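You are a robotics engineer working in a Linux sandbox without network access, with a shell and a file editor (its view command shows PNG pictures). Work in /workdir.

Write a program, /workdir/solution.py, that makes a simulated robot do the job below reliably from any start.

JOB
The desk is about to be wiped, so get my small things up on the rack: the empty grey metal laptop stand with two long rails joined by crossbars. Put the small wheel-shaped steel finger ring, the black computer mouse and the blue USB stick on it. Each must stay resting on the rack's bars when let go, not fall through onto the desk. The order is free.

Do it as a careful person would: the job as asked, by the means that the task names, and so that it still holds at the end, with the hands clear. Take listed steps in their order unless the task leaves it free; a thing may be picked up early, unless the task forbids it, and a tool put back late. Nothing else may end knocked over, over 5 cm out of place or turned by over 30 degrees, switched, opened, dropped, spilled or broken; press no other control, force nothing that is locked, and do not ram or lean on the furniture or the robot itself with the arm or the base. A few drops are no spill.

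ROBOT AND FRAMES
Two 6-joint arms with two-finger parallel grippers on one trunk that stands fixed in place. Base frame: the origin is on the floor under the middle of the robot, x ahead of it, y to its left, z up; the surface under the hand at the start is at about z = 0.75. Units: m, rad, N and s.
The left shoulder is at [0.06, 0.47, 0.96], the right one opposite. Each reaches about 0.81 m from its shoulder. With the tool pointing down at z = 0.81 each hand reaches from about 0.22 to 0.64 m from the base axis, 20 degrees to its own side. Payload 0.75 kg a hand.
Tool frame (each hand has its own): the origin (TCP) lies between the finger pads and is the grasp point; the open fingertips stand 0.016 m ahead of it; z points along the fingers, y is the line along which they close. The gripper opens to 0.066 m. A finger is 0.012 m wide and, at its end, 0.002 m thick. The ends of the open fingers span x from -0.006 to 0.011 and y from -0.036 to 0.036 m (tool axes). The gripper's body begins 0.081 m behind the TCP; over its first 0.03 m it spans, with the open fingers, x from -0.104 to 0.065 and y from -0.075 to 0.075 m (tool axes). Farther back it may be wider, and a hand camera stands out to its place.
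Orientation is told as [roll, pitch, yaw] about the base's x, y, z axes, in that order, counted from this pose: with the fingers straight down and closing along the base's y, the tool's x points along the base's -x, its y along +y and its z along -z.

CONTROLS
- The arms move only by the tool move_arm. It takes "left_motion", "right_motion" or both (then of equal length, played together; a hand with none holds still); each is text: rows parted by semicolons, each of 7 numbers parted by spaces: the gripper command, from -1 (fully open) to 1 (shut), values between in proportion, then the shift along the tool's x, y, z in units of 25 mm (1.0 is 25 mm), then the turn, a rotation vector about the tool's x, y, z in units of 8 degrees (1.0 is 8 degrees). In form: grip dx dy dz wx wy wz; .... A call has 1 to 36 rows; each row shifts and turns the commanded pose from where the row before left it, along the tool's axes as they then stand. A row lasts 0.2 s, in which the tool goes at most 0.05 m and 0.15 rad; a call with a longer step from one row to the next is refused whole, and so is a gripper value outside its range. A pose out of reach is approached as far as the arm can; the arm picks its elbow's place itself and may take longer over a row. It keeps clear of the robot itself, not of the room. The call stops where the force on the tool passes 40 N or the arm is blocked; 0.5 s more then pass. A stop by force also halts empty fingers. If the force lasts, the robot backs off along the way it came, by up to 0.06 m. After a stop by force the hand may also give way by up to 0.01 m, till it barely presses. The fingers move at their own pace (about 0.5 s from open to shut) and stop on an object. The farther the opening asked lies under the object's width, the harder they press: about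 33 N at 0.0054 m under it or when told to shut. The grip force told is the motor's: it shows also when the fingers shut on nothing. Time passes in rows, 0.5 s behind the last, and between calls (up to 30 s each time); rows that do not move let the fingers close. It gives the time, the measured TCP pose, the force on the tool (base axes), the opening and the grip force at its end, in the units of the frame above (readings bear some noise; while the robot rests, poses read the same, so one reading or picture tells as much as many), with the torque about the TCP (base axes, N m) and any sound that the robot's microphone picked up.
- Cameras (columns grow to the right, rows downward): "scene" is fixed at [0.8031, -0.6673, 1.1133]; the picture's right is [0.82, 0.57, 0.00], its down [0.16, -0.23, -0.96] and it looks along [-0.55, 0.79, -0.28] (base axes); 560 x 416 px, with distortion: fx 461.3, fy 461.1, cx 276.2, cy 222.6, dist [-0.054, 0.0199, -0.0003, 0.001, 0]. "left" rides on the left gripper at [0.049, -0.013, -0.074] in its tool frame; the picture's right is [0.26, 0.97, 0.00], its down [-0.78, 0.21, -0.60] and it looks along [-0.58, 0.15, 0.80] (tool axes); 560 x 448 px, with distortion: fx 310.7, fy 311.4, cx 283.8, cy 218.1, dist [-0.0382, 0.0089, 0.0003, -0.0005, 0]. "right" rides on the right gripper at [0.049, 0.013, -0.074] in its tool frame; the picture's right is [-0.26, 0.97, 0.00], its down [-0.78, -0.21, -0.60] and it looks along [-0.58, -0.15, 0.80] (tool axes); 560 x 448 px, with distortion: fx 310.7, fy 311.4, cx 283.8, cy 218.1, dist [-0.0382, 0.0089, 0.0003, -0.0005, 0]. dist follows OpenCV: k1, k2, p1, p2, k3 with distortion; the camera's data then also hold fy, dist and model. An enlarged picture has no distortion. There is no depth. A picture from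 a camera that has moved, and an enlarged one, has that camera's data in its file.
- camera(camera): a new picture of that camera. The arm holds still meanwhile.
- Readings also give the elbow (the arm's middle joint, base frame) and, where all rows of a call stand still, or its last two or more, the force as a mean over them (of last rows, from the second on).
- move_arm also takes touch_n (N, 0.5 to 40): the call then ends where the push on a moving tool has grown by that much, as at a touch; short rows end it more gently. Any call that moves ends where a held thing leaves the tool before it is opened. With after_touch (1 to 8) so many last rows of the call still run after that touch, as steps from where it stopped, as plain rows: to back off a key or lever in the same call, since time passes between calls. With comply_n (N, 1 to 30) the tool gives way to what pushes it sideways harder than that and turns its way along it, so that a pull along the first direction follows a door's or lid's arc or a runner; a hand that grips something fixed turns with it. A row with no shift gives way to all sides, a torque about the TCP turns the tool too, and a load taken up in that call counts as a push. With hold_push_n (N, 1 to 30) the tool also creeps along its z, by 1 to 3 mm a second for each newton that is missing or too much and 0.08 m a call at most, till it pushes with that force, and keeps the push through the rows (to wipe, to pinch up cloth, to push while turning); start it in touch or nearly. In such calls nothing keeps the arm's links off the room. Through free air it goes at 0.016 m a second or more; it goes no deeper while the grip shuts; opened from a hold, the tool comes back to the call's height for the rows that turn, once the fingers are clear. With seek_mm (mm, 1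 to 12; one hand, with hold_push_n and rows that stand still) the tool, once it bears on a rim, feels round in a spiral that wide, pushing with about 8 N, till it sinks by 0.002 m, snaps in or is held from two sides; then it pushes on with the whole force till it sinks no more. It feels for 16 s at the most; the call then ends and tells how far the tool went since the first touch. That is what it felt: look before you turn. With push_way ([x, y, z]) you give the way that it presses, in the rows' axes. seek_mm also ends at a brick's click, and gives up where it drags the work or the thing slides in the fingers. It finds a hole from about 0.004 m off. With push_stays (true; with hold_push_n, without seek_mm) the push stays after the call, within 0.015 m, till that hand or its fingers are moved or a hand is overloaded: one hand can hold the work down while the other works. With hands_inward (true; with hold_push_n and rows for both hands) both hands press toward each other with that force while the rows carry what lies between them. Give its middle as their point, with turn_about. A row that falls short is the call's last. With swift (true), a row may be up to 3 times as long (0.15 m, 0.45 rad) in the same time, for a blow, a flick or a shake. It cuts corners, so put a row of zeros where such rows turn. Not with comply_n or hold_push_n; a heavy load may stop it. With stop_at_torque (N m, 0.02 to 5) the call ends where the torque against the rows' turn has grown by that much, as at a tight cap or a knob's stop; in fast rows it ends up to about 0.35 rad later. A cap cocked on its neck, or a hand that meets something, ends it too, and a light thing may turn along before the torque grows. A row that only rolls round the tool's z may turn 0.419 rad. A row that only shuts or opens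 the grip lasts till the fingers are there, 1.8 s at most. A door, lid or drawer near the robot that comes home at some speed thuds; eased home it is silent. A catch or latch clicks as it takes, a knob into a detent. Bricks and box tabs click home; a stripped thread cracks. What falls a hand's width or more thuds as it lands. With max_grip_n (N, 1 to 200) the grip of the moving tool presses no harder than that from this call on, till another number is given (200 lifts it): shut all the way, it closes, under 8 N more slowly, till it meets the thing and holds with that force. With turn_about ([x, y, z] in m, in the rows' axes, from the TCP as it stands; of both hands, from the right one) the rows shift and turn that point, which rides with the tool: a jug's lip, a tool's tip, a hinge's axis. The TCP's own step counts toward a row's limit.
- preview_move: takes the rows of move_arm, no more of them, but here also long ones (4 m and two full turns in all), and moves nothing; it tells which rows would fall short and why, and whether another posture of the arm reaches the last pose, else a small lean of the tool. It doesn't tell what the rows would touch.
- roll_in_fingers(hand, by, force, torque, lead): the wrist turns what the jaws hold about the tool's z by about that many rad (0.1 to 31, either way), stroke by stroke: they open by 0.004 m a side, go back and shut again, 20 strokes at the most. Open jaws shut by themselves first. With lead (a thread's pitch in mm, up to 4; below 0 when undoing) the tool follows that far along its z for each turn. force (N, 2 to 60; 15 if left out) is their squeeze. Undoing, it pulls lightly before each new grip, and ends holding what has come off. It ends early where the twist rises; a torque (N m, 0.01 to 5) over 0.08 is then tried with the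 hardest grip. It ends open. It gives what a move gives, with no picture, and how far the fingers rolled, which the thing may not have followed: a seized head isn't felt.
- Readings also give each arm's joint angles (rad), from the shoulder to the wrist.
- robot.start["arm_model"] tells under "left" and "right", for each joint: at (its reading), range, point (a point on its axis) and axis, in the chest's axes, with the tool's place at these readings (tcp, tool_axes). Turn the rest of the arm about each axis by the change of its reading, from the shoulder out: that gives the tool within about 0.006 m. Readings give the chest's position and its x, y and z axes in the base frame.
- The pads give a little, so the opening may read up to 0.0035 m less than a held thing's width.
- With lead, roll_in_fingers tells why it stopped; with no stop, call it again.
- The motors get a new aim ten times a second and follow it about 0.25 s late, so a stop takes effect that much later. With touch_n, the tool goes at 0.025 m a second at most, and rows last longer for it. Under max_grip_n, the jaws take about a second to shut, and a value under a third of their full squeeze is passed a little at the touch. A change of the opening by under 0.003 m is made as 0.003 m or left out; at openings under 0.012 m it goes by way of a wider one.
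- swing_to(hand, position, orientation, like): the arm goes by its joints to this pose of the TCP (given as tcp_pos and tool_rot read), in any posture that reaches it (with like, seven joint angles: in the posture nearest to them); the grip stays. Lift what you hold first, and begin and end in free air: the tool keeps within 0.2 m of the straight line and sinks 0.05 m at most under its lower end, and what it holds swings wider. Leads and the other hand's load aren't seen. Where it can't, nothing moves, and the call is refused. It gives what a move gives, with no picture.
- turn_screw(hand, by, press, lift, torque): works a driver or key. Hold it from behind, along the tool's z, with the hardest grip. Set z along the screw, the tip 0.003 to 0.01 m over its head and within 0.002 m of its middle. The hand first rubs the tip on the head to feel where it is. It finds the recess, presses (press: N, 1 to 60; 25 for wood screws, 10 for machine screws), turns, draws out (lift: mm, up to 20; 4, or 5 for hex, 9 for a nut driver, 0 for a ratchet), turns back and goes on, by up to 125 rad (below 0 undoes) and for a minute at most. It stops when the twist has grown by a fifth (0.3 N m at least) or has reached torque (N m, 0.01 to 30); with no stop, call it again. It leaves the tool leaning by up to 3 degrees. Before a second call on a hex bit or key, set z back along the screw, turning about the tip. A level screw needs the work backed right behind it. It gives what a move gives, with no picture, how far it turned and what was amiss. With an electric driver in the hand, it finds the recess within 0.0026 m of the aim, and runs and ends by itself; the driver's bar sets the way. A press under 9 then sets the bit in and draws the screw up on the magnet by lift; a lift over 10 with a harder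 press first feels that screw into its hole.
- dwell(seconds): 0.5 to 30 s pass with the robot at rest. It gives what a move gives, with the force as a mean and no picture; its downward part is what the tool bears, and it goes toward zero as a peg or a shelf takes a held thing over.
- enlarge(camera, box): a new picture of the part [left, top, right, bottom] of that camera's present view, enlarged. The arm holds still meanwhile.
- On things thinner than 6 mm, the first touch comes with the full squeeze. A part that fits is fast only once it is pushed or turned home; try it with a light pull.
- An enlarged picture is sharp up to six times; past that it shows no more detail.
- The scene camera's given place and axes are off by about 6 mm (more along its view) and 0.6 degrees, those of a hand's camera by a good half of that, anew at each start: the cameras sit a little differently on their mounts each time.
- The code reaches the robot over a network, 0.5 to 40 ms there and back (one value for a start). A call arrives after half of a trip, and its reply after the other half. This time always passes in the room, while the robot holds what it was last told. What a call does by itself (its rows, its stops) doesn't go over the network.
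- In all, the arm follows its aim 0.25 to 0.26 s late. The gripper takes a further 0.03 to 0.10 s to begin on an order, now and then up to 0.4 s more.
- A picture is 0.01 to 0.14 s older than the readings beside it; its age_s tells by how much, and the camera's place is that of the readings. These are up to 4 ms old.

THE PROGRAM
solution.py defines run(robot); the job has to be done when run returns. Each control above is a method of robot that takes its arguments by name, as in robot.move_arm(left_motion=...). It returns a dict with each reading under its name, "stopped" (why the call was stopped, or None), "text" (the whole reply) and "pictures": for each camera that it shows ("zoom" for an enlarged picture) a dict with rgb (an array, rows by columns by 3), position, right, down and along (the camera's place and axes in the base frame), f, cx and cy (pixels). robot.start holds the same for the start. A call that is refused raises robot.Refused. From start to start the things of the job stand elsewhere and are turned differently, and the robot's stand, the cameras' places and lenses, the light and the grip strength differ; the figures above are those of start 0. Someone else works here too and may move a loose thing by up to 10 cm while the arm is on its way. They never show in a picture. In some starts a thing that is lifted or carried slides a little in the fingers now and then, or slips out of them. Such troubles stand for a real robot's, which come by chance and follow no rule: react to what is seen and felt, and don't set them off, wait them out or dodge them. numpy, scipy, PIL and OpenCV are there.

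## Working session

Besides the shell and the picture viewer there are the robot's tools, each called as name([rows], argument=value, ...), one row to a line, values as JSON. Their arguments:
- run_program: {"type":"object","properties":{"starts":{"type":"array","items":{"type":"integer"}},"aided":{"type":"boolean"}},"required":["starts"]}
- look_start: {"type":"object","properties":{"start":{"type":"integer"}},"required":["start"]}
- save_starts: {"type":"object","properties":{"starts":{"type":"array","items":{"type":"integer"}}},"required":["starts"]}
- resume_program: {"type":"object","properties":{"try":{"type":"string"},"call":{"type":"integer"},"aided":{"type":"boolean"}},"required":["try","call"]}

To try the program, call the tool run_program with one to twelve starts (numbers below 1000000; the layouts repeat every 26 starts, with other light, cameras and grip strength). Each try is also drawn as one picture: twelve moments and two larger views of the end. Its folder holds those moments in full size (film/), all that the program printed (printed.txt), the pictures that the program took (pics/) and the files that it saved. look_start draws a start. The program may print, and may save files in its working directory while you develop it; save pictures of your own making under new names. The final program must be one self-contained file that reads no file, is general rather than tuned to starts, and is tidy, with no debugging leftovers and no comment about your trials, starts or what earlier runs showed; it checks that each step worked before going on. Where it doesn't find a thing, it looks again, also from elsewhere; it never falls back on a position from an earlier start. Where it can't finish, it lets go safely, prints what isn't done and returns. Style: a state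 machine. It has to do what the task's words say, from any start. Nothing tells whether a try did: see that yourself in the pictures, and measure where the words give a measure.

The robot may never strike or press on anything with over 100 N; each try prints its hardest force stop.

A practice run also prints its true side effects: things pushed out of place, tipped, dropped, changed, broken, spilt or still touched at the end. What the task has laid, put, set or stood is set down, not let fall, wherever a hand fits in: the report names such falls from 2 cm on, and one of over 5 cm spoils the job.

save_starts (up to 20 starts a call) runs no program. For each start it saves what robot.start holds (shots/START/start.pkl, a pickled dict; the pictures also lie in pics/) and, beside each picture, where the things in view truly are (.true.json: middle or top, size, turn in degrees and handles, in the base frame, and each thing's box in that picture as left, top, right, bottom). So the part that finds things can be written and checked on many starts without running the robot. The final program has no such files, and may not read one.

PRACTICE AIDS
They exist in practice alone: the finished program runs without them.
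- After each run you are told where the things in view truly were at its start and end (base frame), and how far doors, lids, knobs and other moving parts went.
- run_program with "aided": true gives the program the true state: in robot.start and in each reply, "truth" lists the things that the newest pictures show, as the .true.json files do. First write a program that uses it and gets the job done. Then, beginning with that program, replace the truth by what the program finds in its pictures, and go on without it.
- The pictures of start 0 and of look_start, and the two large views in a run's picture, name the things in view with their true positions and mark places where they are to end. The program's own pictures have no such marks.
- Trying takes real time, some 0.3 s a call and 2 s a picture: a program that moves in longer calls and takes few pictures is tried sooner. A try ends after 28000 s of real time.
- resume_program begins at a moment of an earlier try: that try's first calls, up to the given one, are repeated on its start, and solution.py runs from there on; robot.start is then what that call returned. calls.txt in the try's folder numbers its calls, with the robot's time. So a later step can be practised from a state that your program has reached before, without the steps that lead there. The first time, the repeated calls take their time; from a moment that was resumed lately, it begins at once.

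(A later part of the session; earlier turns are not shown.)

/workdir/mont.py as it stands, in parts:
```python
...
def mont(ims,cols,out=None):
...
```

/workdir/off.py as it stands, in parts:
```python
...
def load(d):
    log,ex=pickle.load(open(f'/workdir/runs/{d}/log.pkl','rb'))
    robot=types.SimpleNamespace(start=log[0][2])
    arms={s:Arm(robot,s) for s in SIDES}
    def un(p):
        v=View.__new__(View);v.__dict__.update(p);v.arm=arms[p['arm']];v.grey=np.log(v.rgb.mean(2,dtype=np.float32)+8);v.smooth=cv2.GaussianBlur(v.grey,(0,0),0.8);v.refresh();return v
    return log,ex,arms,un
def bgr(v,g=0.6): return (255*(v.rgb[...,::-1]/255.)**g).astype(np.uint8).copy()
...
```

```bash
cd /workdir; cat src/30_calib.py src/40_outline.py
```

```text
# ---------------------------------------------------------------- self-calibration

# Survey poses of the left hand (x, y, z, yaw, lean, bank); the right one mirrors them.
SURVEY = [
    (0.37, 0.40, 0.98, 0.8, -0.50, -0.30),
    (0.32, 0.08, 1.02, 1.0, -0.40, 0.25),
    (0.44, 0.08, 0.99, 1.0, -0.35, -0.25),
    (0.49, 0.15, 1.00, 1.1, -0.20, -0.15),
    (0.57, 0.25, 1.00, 0.4, 0.15, -0.25),
    (0.52, 0.19, 1.01, 0.2, 0.05, -0.20),
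    (0.30, 0.09, 0.93, -1.0, 0.20, 0.15),
    (0.28, 0.16, 1.01, -0.9, -0.55, 0.00),
    (0.36, 0.32, 1.02, -1.1, -0.35, -0.10),
    (0.40, 0.32, 1.01, -0.2, -0.50, -0.30),
]
ERROR_SPREAD = np.array([0.02, 0.008, 0.008, 0.04, 0.04, 0.04] + [0.003] * 3 + [0.005] * 3)
VIEW_SPREAD = np.array([0.0003] * 3 + [0.0012] * 3)


def desk_features(view):
    """Pixels and descriptors of features, found in the picture as seen from straight above."""
    step = np.clip((view.place[2] - DESK_Z) / 330, 0.0006, 0.001)
    grid = level_grid(view.place[:2] - 380 * step, view.place[:2] + 380 * step, DESK_Z, step)
    seen = view.shows(grid).astype(np.float32)
    grey = view.sample(view.grey, grid) * seen
    weight = cv2.GaussianBlur(seen, (0, 0), 14) + 1e-6
    detail = (grey - cv2.GaussianBlur(grey, (0, 0), 14) / weight) * seen
    detail /= np.sqrt(cv2.GaussianBlur(detail ** 2, (0, 0), 14) / weight) + 0.06
    image = np.clip(128 + 50 * detail, 0, 255).astype(np.uint8)
    sift = cv2.SIFT_create(1500, contrastThreshold=0.03, enable_precise_upscale=True)
    keys = sift.detect(image, cv2.erode(seen.astype(np.uint8), np.ones((11, 11))))
    keys = [cv2.KeyPoint(*spot, size, 0) for spot, size in {key.pt: key.size for key in keys}.items() if size < 12]
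    if len(keys) < 2:
        return np.zeros((0, 2)), np.zeros((0, 128))
    keys, looks = sift.compute(image, keys)
    spots = grid[0, 0] + step * np.array([(key.pt[1], key.pt[0], 0) for key in keys])
    return view.project(spots), np.sqrt(looks / (looks.sum(1, keepdims=True) + 1e-6))


def feature_tracks(views, features, gate):
    """Features seen in three views or more: view numbers, track numbers, slopes, first guesses."""
    parent = {}

    def root(node):
        while parent.setdefault(node, node) != node:
            node = parent[node]
        return node

    usable = [i for i, (pixels, _) in enumerate(features) if len(pixels) > 10]
    spots = {i: views[i].on_plane(features[i][0], DESK_Z)[:, :2] for i in usable}
    slopes = {i: views[i].slopes(features[i][0]) for i in usable}
    for i, j in itertools.combinations(usable, 2):
        likeness = np.where(cdist(spots[i], spots[j]) < gate, features[i][1] @ features[j][1].T, 0.0)
        own = np.arange(len(likeness))
        best = likeness.argmax(1)
        second, first = np.partition(likeness, -2, axis=1)[:, -2:].T
        clear = (first > 0.9) & (1 - first < 0.55 * (1 - second)) & (likeness.argmax(0)[best] == own)
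        a, b = own[clear], best[clear]
        if len(a) < 14:
            continue
        agree = cv2.findEssentialMat(slopes[i][a], slopes[j][b], np.eye(3), cv2.RANSAC, 0.999, 0.003)[1]
        if agree is not None and agree.sum() >= 12:
            for m, n in zip(a[agree[:, 0] > 0], b[agree[:, 0] > 0]):
                parent[root((i, m))] = root((j, n))
    groups = {}
    for node in list(parent):
        groups.setdefault(root(node), []).append(node)
    sightings, guesses = [], []
    for group in groups.values():
        if len(group) < 3 or len({i for i, _ in group}) < len(group):
            continue
        rays = np.array([views[i].axes @ np.r_[slopes[i][m], 1] for i, m in group])
        point, firmness = meet(np.array([views[i].place for i, _ in group]), rays)
        if firmness > 0.02 and abs(point[2] - DESK_Z) < 0.08:
            sightings += [(i, len(guesses), *slopes[i][m]) for i, m in group]
            guesses.append(point)
    sightings = np.array(sightings).reshape(-1, 4)
    return sightings[:, 0].astype(int), sightings[:, 1].astype(int), sightings[:, 2:], np.array(guesses)


def meet(origins, rays):
    """The point nearest to all rays, and how firmly they fix it."""
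    rays = rays / np.linalg.norm(rays, axis=1, keepdims=True)
    across = np.eye(3) - rays[:, :, None] * rays[:, None, :]
    total = across.sum(0) + 1e-9 * np.eye(3)
    return np.linalg.solve(total, np.einsum("nij,nj->i", across, origins)), np.linalg.eigvalsh(total)[0]


def desk_level(heights):
    """The lowest height at which features crowd."""
    levels = DESK_Z + np.arange(-0.015, 0.015, 0.0002)
    crowd = np.exp(-0.5 * ((heights - levels[:, None]) / 0.0009) ** 2).sum(1)
    peaks = (crowd == ndimage.maximum_filter1d(crowd, 21)) & (crowd >= 0.35 * crowd.max())
    return levels[peaks.argmax()]


def calibrate(arms, views, gate):
    """Bundle adjustment for each arm's joint offsets and camera mount.

    Gives the number of well fitting sightings for each arm."""
    seen_in, track, slopes, points = feature_tracks(views, [desk_features(view) for view in views], gate)
    if len(points) < 40:
        return [0] * len(arms)
    owner = np.array([arms.index(view.arm) for view in views])
    shared = 12 * len(arms)
    spread = np.r_[np.tile(ERROR_SPREAD, len(arms)), np.tile(VIEW_SPREAD, len(views))]
    state = np.r_[np.concatenate([arm.errors for arm in arms]), np.zeros(6 * len(views))]
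    for sweep in range(30):
        places, axes = np.zeros((len(views), 3)), np.zeros((len(views), 3, 3))
        follows = np.zeros((len(views), 6, len(state)))
        for i, view in enumerate(views):
            mine, own = slice(12 * owner[i], 12 * owner[i] + 12), slice(shared + 6 * i, shared + 6 * i + 6)
            place, rot = view.pose_with(state[mine])
            _, tool, joint_axes, joint_points = view.arm.chain.frames(view.q + state[mine][:6])
            follows[i, :3, mine] = np.c_[np.cross(joint_axes, place - joint_points).T, tool, np.zeros((3, 3))]
            follows[i, 3:, mine] = np.c_[joint_axes.T, np.zeros((3, 3)), tool]
            follows[i, :, own] = np.eye(6)
            places[i], axes[i] = place + state[own][:3], turn(state[own][3:]) @ rot
        offset = points[track] - places[seen_in]
        local = np.einsum("nji,nj->ni", axes[seen_in], offset)
        depth = np.maximum(local[:, 2:], 0.03)
        miss = (local[:, :2] / depth - slopes) / 0.0016
        size = np.linalg.norm(miss, axis=1)
        weight = 1 / np.sqrt(1 + (size / max(1.0, 40 * 0.75 ** sweep)) ** 2)
        lens = np.concatenate([np.tile(np.eye(2), (len(local), 1, 1)), -(local[:, :2] / depth)[:, :, None]], 2)
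        by_point = np.einsum("nab,ncb->nac", lens, axes[seen_in]) * (weight / depth[:, 0] / 0.0016)[:, None, None]
        by_pose = np.concatenate([-by_point, np.cross(by_point, offset[:, None])], 2)
        by_state = by_pose @ follows[seen_in]
        miss *= weight[:, None]
        stiff = np.tile(100 * np.eye(3), (len(points), 1, 1))
        pull, link = np.zeros((len(points), 3)), np.zeros((len(points), 3, len(state)))
        if sweep >= 18:
            on_desk = (np.abs(points[:, 2] - desk_level(points[:, 2])) < 0.0015) / 0.001 ** 2
            stiff[:, 2, 2] += on_desk
            pull[:, 2] += on_desk * (points[:, 2] - DESK_Z)
        np.add.at(stiff, track, by_point.transpose(0, 2, 1) @ by_point)
        np.add.at(pull, track, np.einsum("nab,na->nb", by_point, miss))
        np.add.at(link, track, by_point.transpose(0, 2, 1) @ by_state)
        loose = np.linalg.inv(stiff)
        flat, flat_link = by_state.reshape(-1, len(state)), link.reshape(-1, len(state))
        eased = (loose @ link).reshape(-1, len(state))
        step = -np.linalg.solve(flat.T @ flat - flat_link.T @ eased + np.diag(spread ** -2),
                                flat.T @ miss.ravel() - eased.T @ pull.ravel() + state / spread ** 2)
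        state += step
        points = points - np.einsum("nab,nb->na", loose, pull + link @ step)
    for k, arm in enumerate(arms):
        arm.errors = state[12 * k:12 * k + 12].copy()
    for view in views:
        view.refresh()
    calibrate.debug = points, np.bincount(track, size < 2) / np.bincount(track), np.bincount(track), np.median(size), state[shared:].reshape(-1, 6)
    return [int(np.sum((owner[seen_in] == k) & (size < 2))) for k in range(len(arms))]


# ---------------------------------------------------------------- fitting known outlines to pictures

@dataclass
class Pose:
    """Where a thing lies: place of its origin and its axes."""
    place: np.ndarray
    axes: np.ndarray

    @classmethod
    def level(cls, x, y, z, yaw):
        return cls(np.array([x, y, z], float), about_z(yaw))

    @property
    def yaw(self):
        return float(np.arctan2(self.axes[1, 0], self.axes[0, 0]))

    @property
    def tilt(self):
        return float(np.arccos(np.clip(self.axes[2, 2], -1, 1)))

    def world(self, points):
        return np.asarray(points, float) @ self.axes.T + self.place

    def local(self, points):
        return (np.asarray(points, float) - self.place) @ self.axes


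@dataclass
class Outline:
    """Points on a thing's marks, in its own frame.

    A mark is a step (width 0, brighter to the left of its way) or a line of the
    given width, bright (shade 1) or dark (shade -1)."""
    points: np.ndarray
    ways: np.ndarray
    facing: np.ndarray
    width: np.ndarray
    shade: np.ndarray

    @classmethod
    def along(cls, corners, spacing, width=0.0, shade=1.0, facing=UP):
        corners = np.asarray(corners, float)
        lengths = np.r_[0, np.cumsum(np.linalg.norm(np.diff(corners, axis=0), axis=1))]
        count = max(2, round(lengths[-1] / spacing))
        stops = np.linspace(0, lengths[-1], count + 1)
        ends = np.stack([np.interp(stops, lengths, axis) for axis in corners.T], 1)
        ways = np.diff(ends, axis=0)
        return cls((ends[1:] + ends[:-1]) / 2, ways / np.linalg.norm(ways, axis=1, keepdims=True),
                   np.tile(facing, (count, 1)), np.full(count, width), np.full(count, shade))

    @classmethod
    def join(cls, parts):
        return cls(*(np.concatenate(column) for column in zip(*(vars(part).values() for part in parts))))


def find_marks(outline, pose, view, reach, contrast):
    """Searches across each visible mark, up to reach (m).

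    Gives the marks' numbers, pixel normals, found pixels, strengths and pixels per metre."""
    points, ways = pose.world(outline.points), outline.ways @ pose.axes.T
    sight = view.place - points
    distance = np.linalg.norm(sight, axis=1)
    front = np.sum(sight * (outline.facing @ pose.axes.T), 1) > 0.25 * distance
    index = np.flatnonzero(front & view.shows(points))
    if not len(index):
        return index, np.zeros((0, 2)), np.zeros((0, 2)), np.zeros(0), np.zeros(0)
    pixels = view.project(points[index])
    way = view.project(points[index] + 0.0005 * ways[index]) - pixels
    way /= np.linalg.norm(way, axis=1, keepdims=True) + 1e-9
    normal = np.c_[way[:, 1], -way[:, 0]]
    scale = view.focal[0] / ((points[index] - view.place) @ view.axes[:, 2])
    span = max(2.5, reach * np.median(scale))
    offsets = np.linspace(-span, span, 2 * int(2 * span) + 1)
    width = (outline.width[index] * scale)[:, None]

    def profile(shift):
        across = pixels[:, None] + normal[:, None] * (offsets + shift)[..., None]
        total = 0
        for slide in (-1.5, 0.0, 1.5):
            at = (across + slide * way[:, None]).astype(np.float32)
            total = total + cv2.remap(view.smooth, at[..., 0], at[..., 1], cv2.INTER_LINEAR,
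                                      borderMode=cv2.BORDER_REPLICATE)
        return total / 3 * outline.shade[index, None]

    flank = width / 2 + 1.6
    left, middle, right = profile(flank), profile(0 * flank), profile(-flank)
    ridge = middle - np.maximum(left, right) / 2 - (left + right) / 4
    response = np.where(width > 0, ridge, profile(0 * flank + 1.0) - profile(0 * flank - 1.0))
    peaks = (response[:, 1:-1] >= response[:, :-2]) & (response[:, 1:-1] >= response[:, 2:])
    merit = np.tanh(response[:, 1:-1] / (4 * contrast)) * (1 - 0.4 * (offsets[1:-1] / span) ** 2)
    best = np.where(peaks, merit, -9).argmax(1) + 1
    rows = np.arange(len(index))
    before, peak, after = (response[rows, best + k] for k in (-1, 0, 1))
    finer = np.clip((before - after) / np.minimum(2 * (before + after - 2 * peak), -1e-6), -0.5, 0.5)
    found = pixels + normal * (offsets[best] + finer * (offsets[1] - offsets[0]))[:, None]
    return index, normal, found, np.where(peaks[rows, best - 1], peak, 0.0), scale


def fit_outline(outline, views, pose, spread, reaches, contrast):
    """Moves a pose until the outline lies on the pictures' marks.

    spread tells how far each of x, y, z and the turns about them is expected to be off.
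    Gives the pose, the share of visible marks that were found and how many were visible."""
    first, spread = pose, np.asarray(spread, float)
    hits = visible = 0
    for reach in reaches:
        marks = [(view, *find_marks(outline, pose, view, reach, contrast)) for view in views]
        marks = [mark for mark in marks if len(mark[1])]
        if not marks:
            return first, 0.0, 0
        for _ in range(4):
            slopes, misses, weights, hits = [], [], [], 0
            for view, index, normal, found, strength, scale in marks:
                points = pose.world(outline.points[index])
                pixels = view.project(points)
                slope = np.stack([np.sum((view.project(points + 1e-4 * axis) - pixels) * normal, 1) / 1e-4
                                  for axis in np.eye(3)], 1) / scale[:, None]
                miss = np.sum((found - pixels) * normal, 1) / scale
                noise = 0.0004 + 0.4 / scale
                good = strength > contrast
                slopes.append(np.c_[slope, np.cross(points - pose.place, slope)])
                misses.append(miss)
                weights.append(good / noise ** 2 / (1 + (miss / np.maximum(noise, reach / 3)) ** 2) ** 2)
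                hits += np.sum(good & (np.abs(miss) < 1.5 * noise))
            slope, miss, weight = np.vstack(slopes), np.concatenate(misses), np.concatenate(weights) / 4
            moved = np.r_[pose.place - first.place, turn_between(first.axes, pose.axes)]
            step = np.linalg.solve(slope.T @ (slope * weight[:, None]) + np.diag(spread ** -2),
                                   slope.T @ (weight * miss) - moved / spread ** 2)
            pose, visible = Pose(pose.place + step[:3], turn(step[3:]) @ pose.axes), len(miss)
    return pose, float(hits / visible), visible
```

```bash
cd /workdir; cat dev.py explore1.py off.py mont.py; tail -80 solution.py
```

```text
# ---- dev harness
import pickle as _pk, time as _time
class Logged:
    def __init__(s,robot):
        s._r=robot;s.start=robot.start;s.Refused=robot.Refused;s.log=[('start',{},robot.start)]
    def __getattr__(s,n):
        def f(**kw):
            r=getattr(s._r,n)(**kw);s.log.append((n,kw,r));return r
        return f
    def dump(s,**extra):
        _pk.dump((s.log,extra),open('log.pkl','wb'))
def pack(v):
    d=dict(v.__dict__);d['arm']=v.arm.side;[d.pop(k) for k in ('grey','smooth','clear')];return d
def survey(robot):
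    arms=[Arm(robot,s) for s in SIDES]
    for a in arms: a.move(np.array([0.30,0.38*a.sign,1.0]),hand_axes(0))
    views=[]
    for a in arms:
        for x,y,z,yaw,lean,bank in SURVEY:
            s=a.sign
            try: st=a.move(np.array([x,y*s,z]),hand_axes(yaw*s,lean,bank*s),0.15)
            except Trouble as e: print(e);continue
            if st: print(st)
            views.append(a.look())
        a.move(np.array([0.30,0.38*a.sign,1.0]),hand_axes(0),0.15)
    t=_time.time();print(calibrate(arms,views,0.06),calibrate(arms,views,0.02),_time.time()-t)
    for a in arms: print(np.degrees(a.errors[:6]).round(2),(a.errors[6:9]*1000).round(1),np.degrees(a.errors[9:]).round(2))
    return arms,views
import glob,pickle,sys,types,time
exec(''.join(open(f).read() for f in sorted(glob.glob('/workdir/src/[1-8]*.py'))))
from mont import mont
np.set_printoptions(precision=4,suppress=True,linewidth=200)
def load(d):
    log,ex=pickle.load(open(f'/workdir/runs/{d}/log.pkl','rb'))
    robot=types.SimpleNamespace(start=log[0][2])
    arms={s:Arm(robot,s) for s in SIDES}
    def un(p):
        v=View.__new__(View);v.__dict__.update(p);v.arm=arms[p['arm']];v.grey=np.log(v.rgb.mean(2,dtype=np.float32)+8);v.smooth=cv2.GaussianBlur(v.grey,(0,0),0.8);v.refresh();return v
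    return log,ex,arms,un
def bgr(v,g=0.6): return (255*(v.rgb[...,::-1]/255.)**g).astype(np.uint8).copy()
def show_err(arms):
    for a in arms.values(): print(' ',np.degrees(a.errors[:6]).round(2),(a.errors[6:9]*1000).round(1),np.degrees(a.errors[9:]).round(2))
def loadcal(d):
    log,ex,arms,un=load(d)
    for s,e in pickle.load(open(f'/workdir/runs/{d}/err.pkl','rb')).items(): arms[s].errors=e
    return log,ex,arms,un

def draw(v,pts,im=None,col=(0,0,255)):
    im=bgr(v) if im is None else im
    for p in v.project(pts):
        if np.abs(p).max()<5000: cv2.circle(im,tuple(np.round(p*16).astype(int)),14,col,-1,cv2.LINE_AA,4)
    return im
def shapefit(make,x,views,reaches,contrast,prior=None):
    x=np.array(x,float);x0=x.copy()
    for reach in reaches:
        o,pose=make(x)
        marks=[(v,*find_marks(o,pose,v,reach,contrast)) for v in views]
        def res(x):
            o,pose=make(x);P=pose.world(o.points)
            r=[(np.sum((f-v.project(P[i]))*n,1)/sc*1000)[s>contrast] for v,i,n,f,s,sc in marks if len(i)]
            return np.r_[np.concatenate(r),(x-x0)/(0.02 if prior is None else prior)*0.3]
        out=least_squares(res,x,loss='cauchy',f_scale=max(0.25,reach*250),x_scale=0.001,diff_step=None);x=out.x
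    print('median miss mm',np.median(np.abs(out.fun)),len(out.fun))
    return x
def seg(a,b,n,width=0.,shade=1.,facing=UP):
    a=np.array(a,float);b=np.array(b,float)
    return Outline.along([a,b],np.linalg.norm(b-a)/n,width,shade,facing)
import sys,cv2,numpy as np
def mont(ims,cols,out=None):
    h=max(i.shape[0] for i in ims);w=max(i.shape[1] for i in ims)
    rows=(len(ims)+cols-1)//cols
    M=np.zeros((rows*h,cols*w,3),np.uint8)
    for k,i in enumerate(ims):
        if i.ndim==2:i=cv2.cvtColor(i,cv2.COLOR_GRAY2BGR)
        M[k//cols*h:k//cols*h+i.shape[0],k%cols*w:k%cols*w+i.shape[1]]=i
    if out: cv2.imwrite(out,M)
    return M
if __name__=='__main__':
    mont([cv2.imread(f) for f in sys.argv[3:]],int(sys.argv[2]),sys.argv[1])
    hits = visible = 0
    for reach in reaches:
        marks = [(view, *find_marks(outline, pose, view, reach, contrast)) for view in views]
        marks = [mark for mark in marks if len(mark[1])]
        if not marks:
            return first, 0.0, 0
        for _ in range(4):
            slopes, misses, weights, hits = [], [], [], 0
            for view, index, normal, found, strength, scale in marks:
                points = pose.world(outline.points[index])
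                pixels = view.project(points)
                slope = np.stack([np.sum((view.project(points + 1e-4 * axis) - pixels) * normal, 1) / 1e-4
                                  for axis in np.eye(3)], 1) / scale[:, None]
                miss = np.sum((found - pixels) * normal, 1) / scale
                noise = 0.0004 + 0.4 / scale
                good = strength > contrast
                slopes.append(np.c_[slope, np.cross(points - pose.place, slope)])
                misses.append(miss)
                weights.append(good / noise ** 2 / (1 + (miss / np.maximum(noise, reach / 3)) ** 2) ** 2)
                hits += np.sum(good & (np.abs(miss) < 1.5 * noise))
            slope, miss, weight = np.vstack(slopes), np.concatenate(misses), np.concatenate(weights) / 4
            moved = np.r_[pose.place - first.place, turn_between(first.axes, pose.axes)]
            step = np.linalg.solve(slope.T @ (slope * weight[:, None]) + np.diag(spread ** -2),
                                   slope.T @ (weight * miss) - moved / spread ** 2)
            pose, visible = Pose(pose.place + step[:3], turn(step[3:]) @ pose.axes), len(miss)
    return pose, float(hits / visible), visible

# ---- dev harness
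import pickle as _pk, time as _time
class Logged:
    def __init__(s,robot):
        s._r=robot;s.start=robot.start;s.Refused=robot.Refused;s.log=[('start',{},robot.start)]
    def __getattr__(s,n):
        def f(**kw):
            r=getattr(s._r,n)(**kw);s.log.append((n,kw,r));return r
        return f
    def dump(s,**extra):
        _pk.dump((s.log,extra),open('log.pkl','wb'))
def pack(v):
    d=dict(v.__dict__);d['arm']=v.arm.side;[d.pop(k) for k in ('grey','smooth','clear')];return d
def survey(robot):
    arms=[Arm(robot,s) for s in SIDES]
    for a in arms: a.move(np.array([0.30,0.38*a.sign,1.0]),hand_axes(0))
    views=[]
    for a in arms:
        for x,y,z,yaw,lean,bank in SURVEY:
            s=a.sign
            try: st=a.move(np.array([x,y*s,z]),hand_axes(yaw*s,lean,bank*s),0.15)
            except Trouble as e: print(e);continue
            if st: print(st)
            views.append(a.look())
        a.move(np.array([0.30,0.38*a.sign,1.0]),hand_axes(0),0.15)
    t=_time.time();print(calibrate(arms,views,0.06),calibrate(arms,views,0.02),_time.time()-t)
    for a in arms: print(np.degrees(a.errors[:6]).round(2),(a.errors[6:9]*1000).round(1),np.degrees(a.errors[9:]).round(2))
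    return arms,views
def run(robot):
    robot=Logged(robot);more=[];views=[];arms=[]
    try:
        arms,views=survey(robot)
        T={t['name']:t for t in robot.start['truth']}
        L,R=arms
        def shot(a,target,yaw,lean,dist,rad,tag,bank=0):
            ax=hand_axes(yaw,lean,bank)
            cam=np.array([0.049,-0.013*a.sign,-0.074]);d=np.array([-0.3,0.13*a.sign,0.95]);d/=np.linalg.norm(d)
            p=target-ax@(cam+d*dist)
            p[2]=max(p[2],0.83);p=a.within_reach(p,ax,0.01)
            try:
                a.move(np.maximum(p,[-9,-9,0.88]),ax);e=a.settle(p,ax,0.003)
            except Trouble as e: print(tag,e);return
            v=a.look();more.append((tag,v));z=a.zoom(v,target+CUBE*rad)
            if z: more.append((tag+'_z',z))
        m=np.array(T['computer mouse']['centre'])
        for yaw,lean in [(-0.2,0.3),(0.3,0.55)]: shot(L,m,yaw,lean,0.2,[0.06,0.04,0.015],'mouse')
        m=np.array(T['steel finger ring']['centre'])
        for yaw,lean in [(-0.3,0.0)]: shot(L,m,yaw,lean,0.17,0.02,'ring')
        L.move(np.array([0.3,0.38,1.0]),hand_axes(0))
        m=np.array(T['usb stick']['centre'])
        for yaw,lean in [(0.3,0.0)]: shot(R,m,yaw,lean,0.17,[0.035,0.035,0.005],'usb')
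    finally:
        robot.dump(views=[pack(v) for v in views],more=[(t,pack(v)) for t,v in more],err={a.side:a.errors for a in arms})
```

```bash
cd /workdir; cat >> off.py <<'EOF'
def load8(d):
    log,ex,arms,un=load(d)
    for s,e in ex['err'].items(): arms[s].errors=e
    T={t['name']:t for t in log[0][2]['truth']}
    return log,arms,[un(p) for p in ex['views']],[(t,un(p)) for t,p in ex['more']],T
EOF
cat > t.py <<'EOF'
from off import *
log,arms,views,more,T=load8('008_start7')
for k,t in T.items(): print(k,{a:b for a,b in t.items() if a not in('name','box')})
mont([cv2.resize(bgr(v),None,fx=.6,fy=.6,interpolation=cv2.INTER_AREA) for v in views],5,'v/a.png')
ims=[]
for d in (2,7,9,21):
    log,arms,views,more,T=load8(f'008_start{d}')
    print([(t,v.rgb.shape) for t,v in more])
    ims+=[cv2.resize(bgr(v),(280,224),interpolation=cv2.INTER_AREA) for t,v in more]
mont(ims,8,'v/b.png')
EOF
python t.py
```

```text
steel finger ring {'centre': [0.293, 0.17, 0.754], 'size': [0.022, 0.021, 0.008], 'yaw': 132.0, 'tilt': 0, 'foot_top_z': [0.75, 0.758]}
laptop stand {'centre': [0.431, -0.02, 0.766], 'size': [0.189, 0.217, 0.031], 'yaw': -90.0, 'tilt': 2, 'foot_top_z': [0.747, 0.785]}
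computer mouse {'centre': [0.681, 0.149, 0.772], 'size': [0.062, 0.123, 0.038], 'yaw': -73.0, 'tilt': 0, 'foot_top_z': [0.753, 0.791]}
usb stick {'centre': [0.401, -0.293, 0.754], 'size': [0.058, 0.018, 0.009], 'yaw': -89.0, 'tilt': 0, 'foot_top_z': [0.75, 0.759]}
forward-arrow key {'centre': [0.61, 0.253, 0.778], 'moves': 'slides', 'axis': [0.07, 0.0, -1.0], 'now': -0.0, 'shut_open': [0.0, 0.004]}
down-arrow key {'centre': [0.61, 0.275, 0.778], 'moves': 'slides', 'axis': [0.07, 0.0, -1.0], 'now': -0.0, 'shut_open': [0.0, 0.004]}
back-arrow key {'centre': [0.61, 0.294, 0.778], 'moves': 'slides', 'axis': [0.07, 0.0, -1.0], 'now': -0.0, 'shut_open': [0.0, 0.004]}
page-down key {'centre': [0.629, 0.253, 0.78], 'moves': 'slides', 'axis': [0.07, 0.0, -1.0], 'now': -0.0, 'shut_open': [0.0, 0.004]}
second control key {'centre': [0.61, 0.313, 0.778], 'moves': 'slides', 'axis': [0.07, 0.0, -1.0], 'now': -0.0, 'shut_open': [0.0, 0.004]}
up-arrow key {'centre': [0.629, 0.275, 0.78], 'moves': 'slides', 'axis': [0.07, 0.0, -1.0], 'now': -0.0, 'shut_open': [0.0, 0.004]}
earbud case lid {'centre': [0.598, 0.026, 0.774], 'moves': 'turns', 'axis': [-0.09, 1.0, 0.0], 'pivot': [0.618, 0.028, 0.77], 'now': -0.0, 'shut_open': [0.0, 105.0]}
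function key {'centre': [0.61, 0.332, 0.778], 'moves': 'slides', 'axis': [0.07, 0.0, -1.0], 'now': -0.0, 'shut_open': [0.0, 0.004]}
second shift key {'centre': [0.629, 0.302, 0.78], 'moves': 'slides', 'axis': [0.07, 0.0, -1.0], 'now': -0.0, 'shut_open': [0.0, 0.004]}
page-up key {'centre': [0.648, 0.253, 0.781], 'moves': 'slides', 'axis': [0.07, 0.0, -1.0], 'now': -0.0, 'shut_open': [0.0, 0.004]}
earbud case {'centre': [0.598, 0.026, 0.761], 'size': [0.048, 0.04, 0.017], 'yaw': -85.0, 'tilt': 0, 'foot_top_z': [0.753, 0.77]}
wooden wrist rest {'centre': [0.543, 0.4, 0.762], 'size': [0.318, 0.087, 0.019], 'yaw': -90.0, 'tilt': 0, 'foot_top_z': [0.753, 0.772]}
[('mouse', (448, 560, 3)), ('mouse_z', (445, 560, 3)), ('mouse', (448, 560, 3)), ('mouse_z', (445, 560, 3)), ('ring', (448, 560, 3)), ('ring_z', (445, 560, 3)), ('usb', (448, 560, 3)), ('usb_z', (445, 560, 3))]
[('mouse', (448, 560, 3)), ('mouse_z', (445, 560, 3)), ('mouse', (448, 560, 3)), ('mouse_z', (445, 560, 3)), ('ring', (448, 560, 3)), ('ring_z', (445, 560, 3)), ('usb', (448, 560, 3)), ('usb_z', (445, 560, 3))]
[('mouse', (448, 560, 3)), ('mouse_z', (445, 560, 3)), ('mouse', (448, 560, 3)), ('mouse_z', (445, 560, 3)), ('ring', (448, 560, 3)), ('ring_z', (445, 560, 3)), ('usb', (448, 560, 3)), ('usb_z', (445, 560, 3))]
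[('mouse', (448, 560, 3)), ('mouse_z', (445, 560, 3)), ('mouse', (448, 560, 3)), ('mouse_z', (445, 560, 3)), ('ring', (448, 560, 3)), ('ring_z', (445, 560, 3)), ('usb', (448, 560, 3)), ('usb_z', (445, 560, 3))]
```

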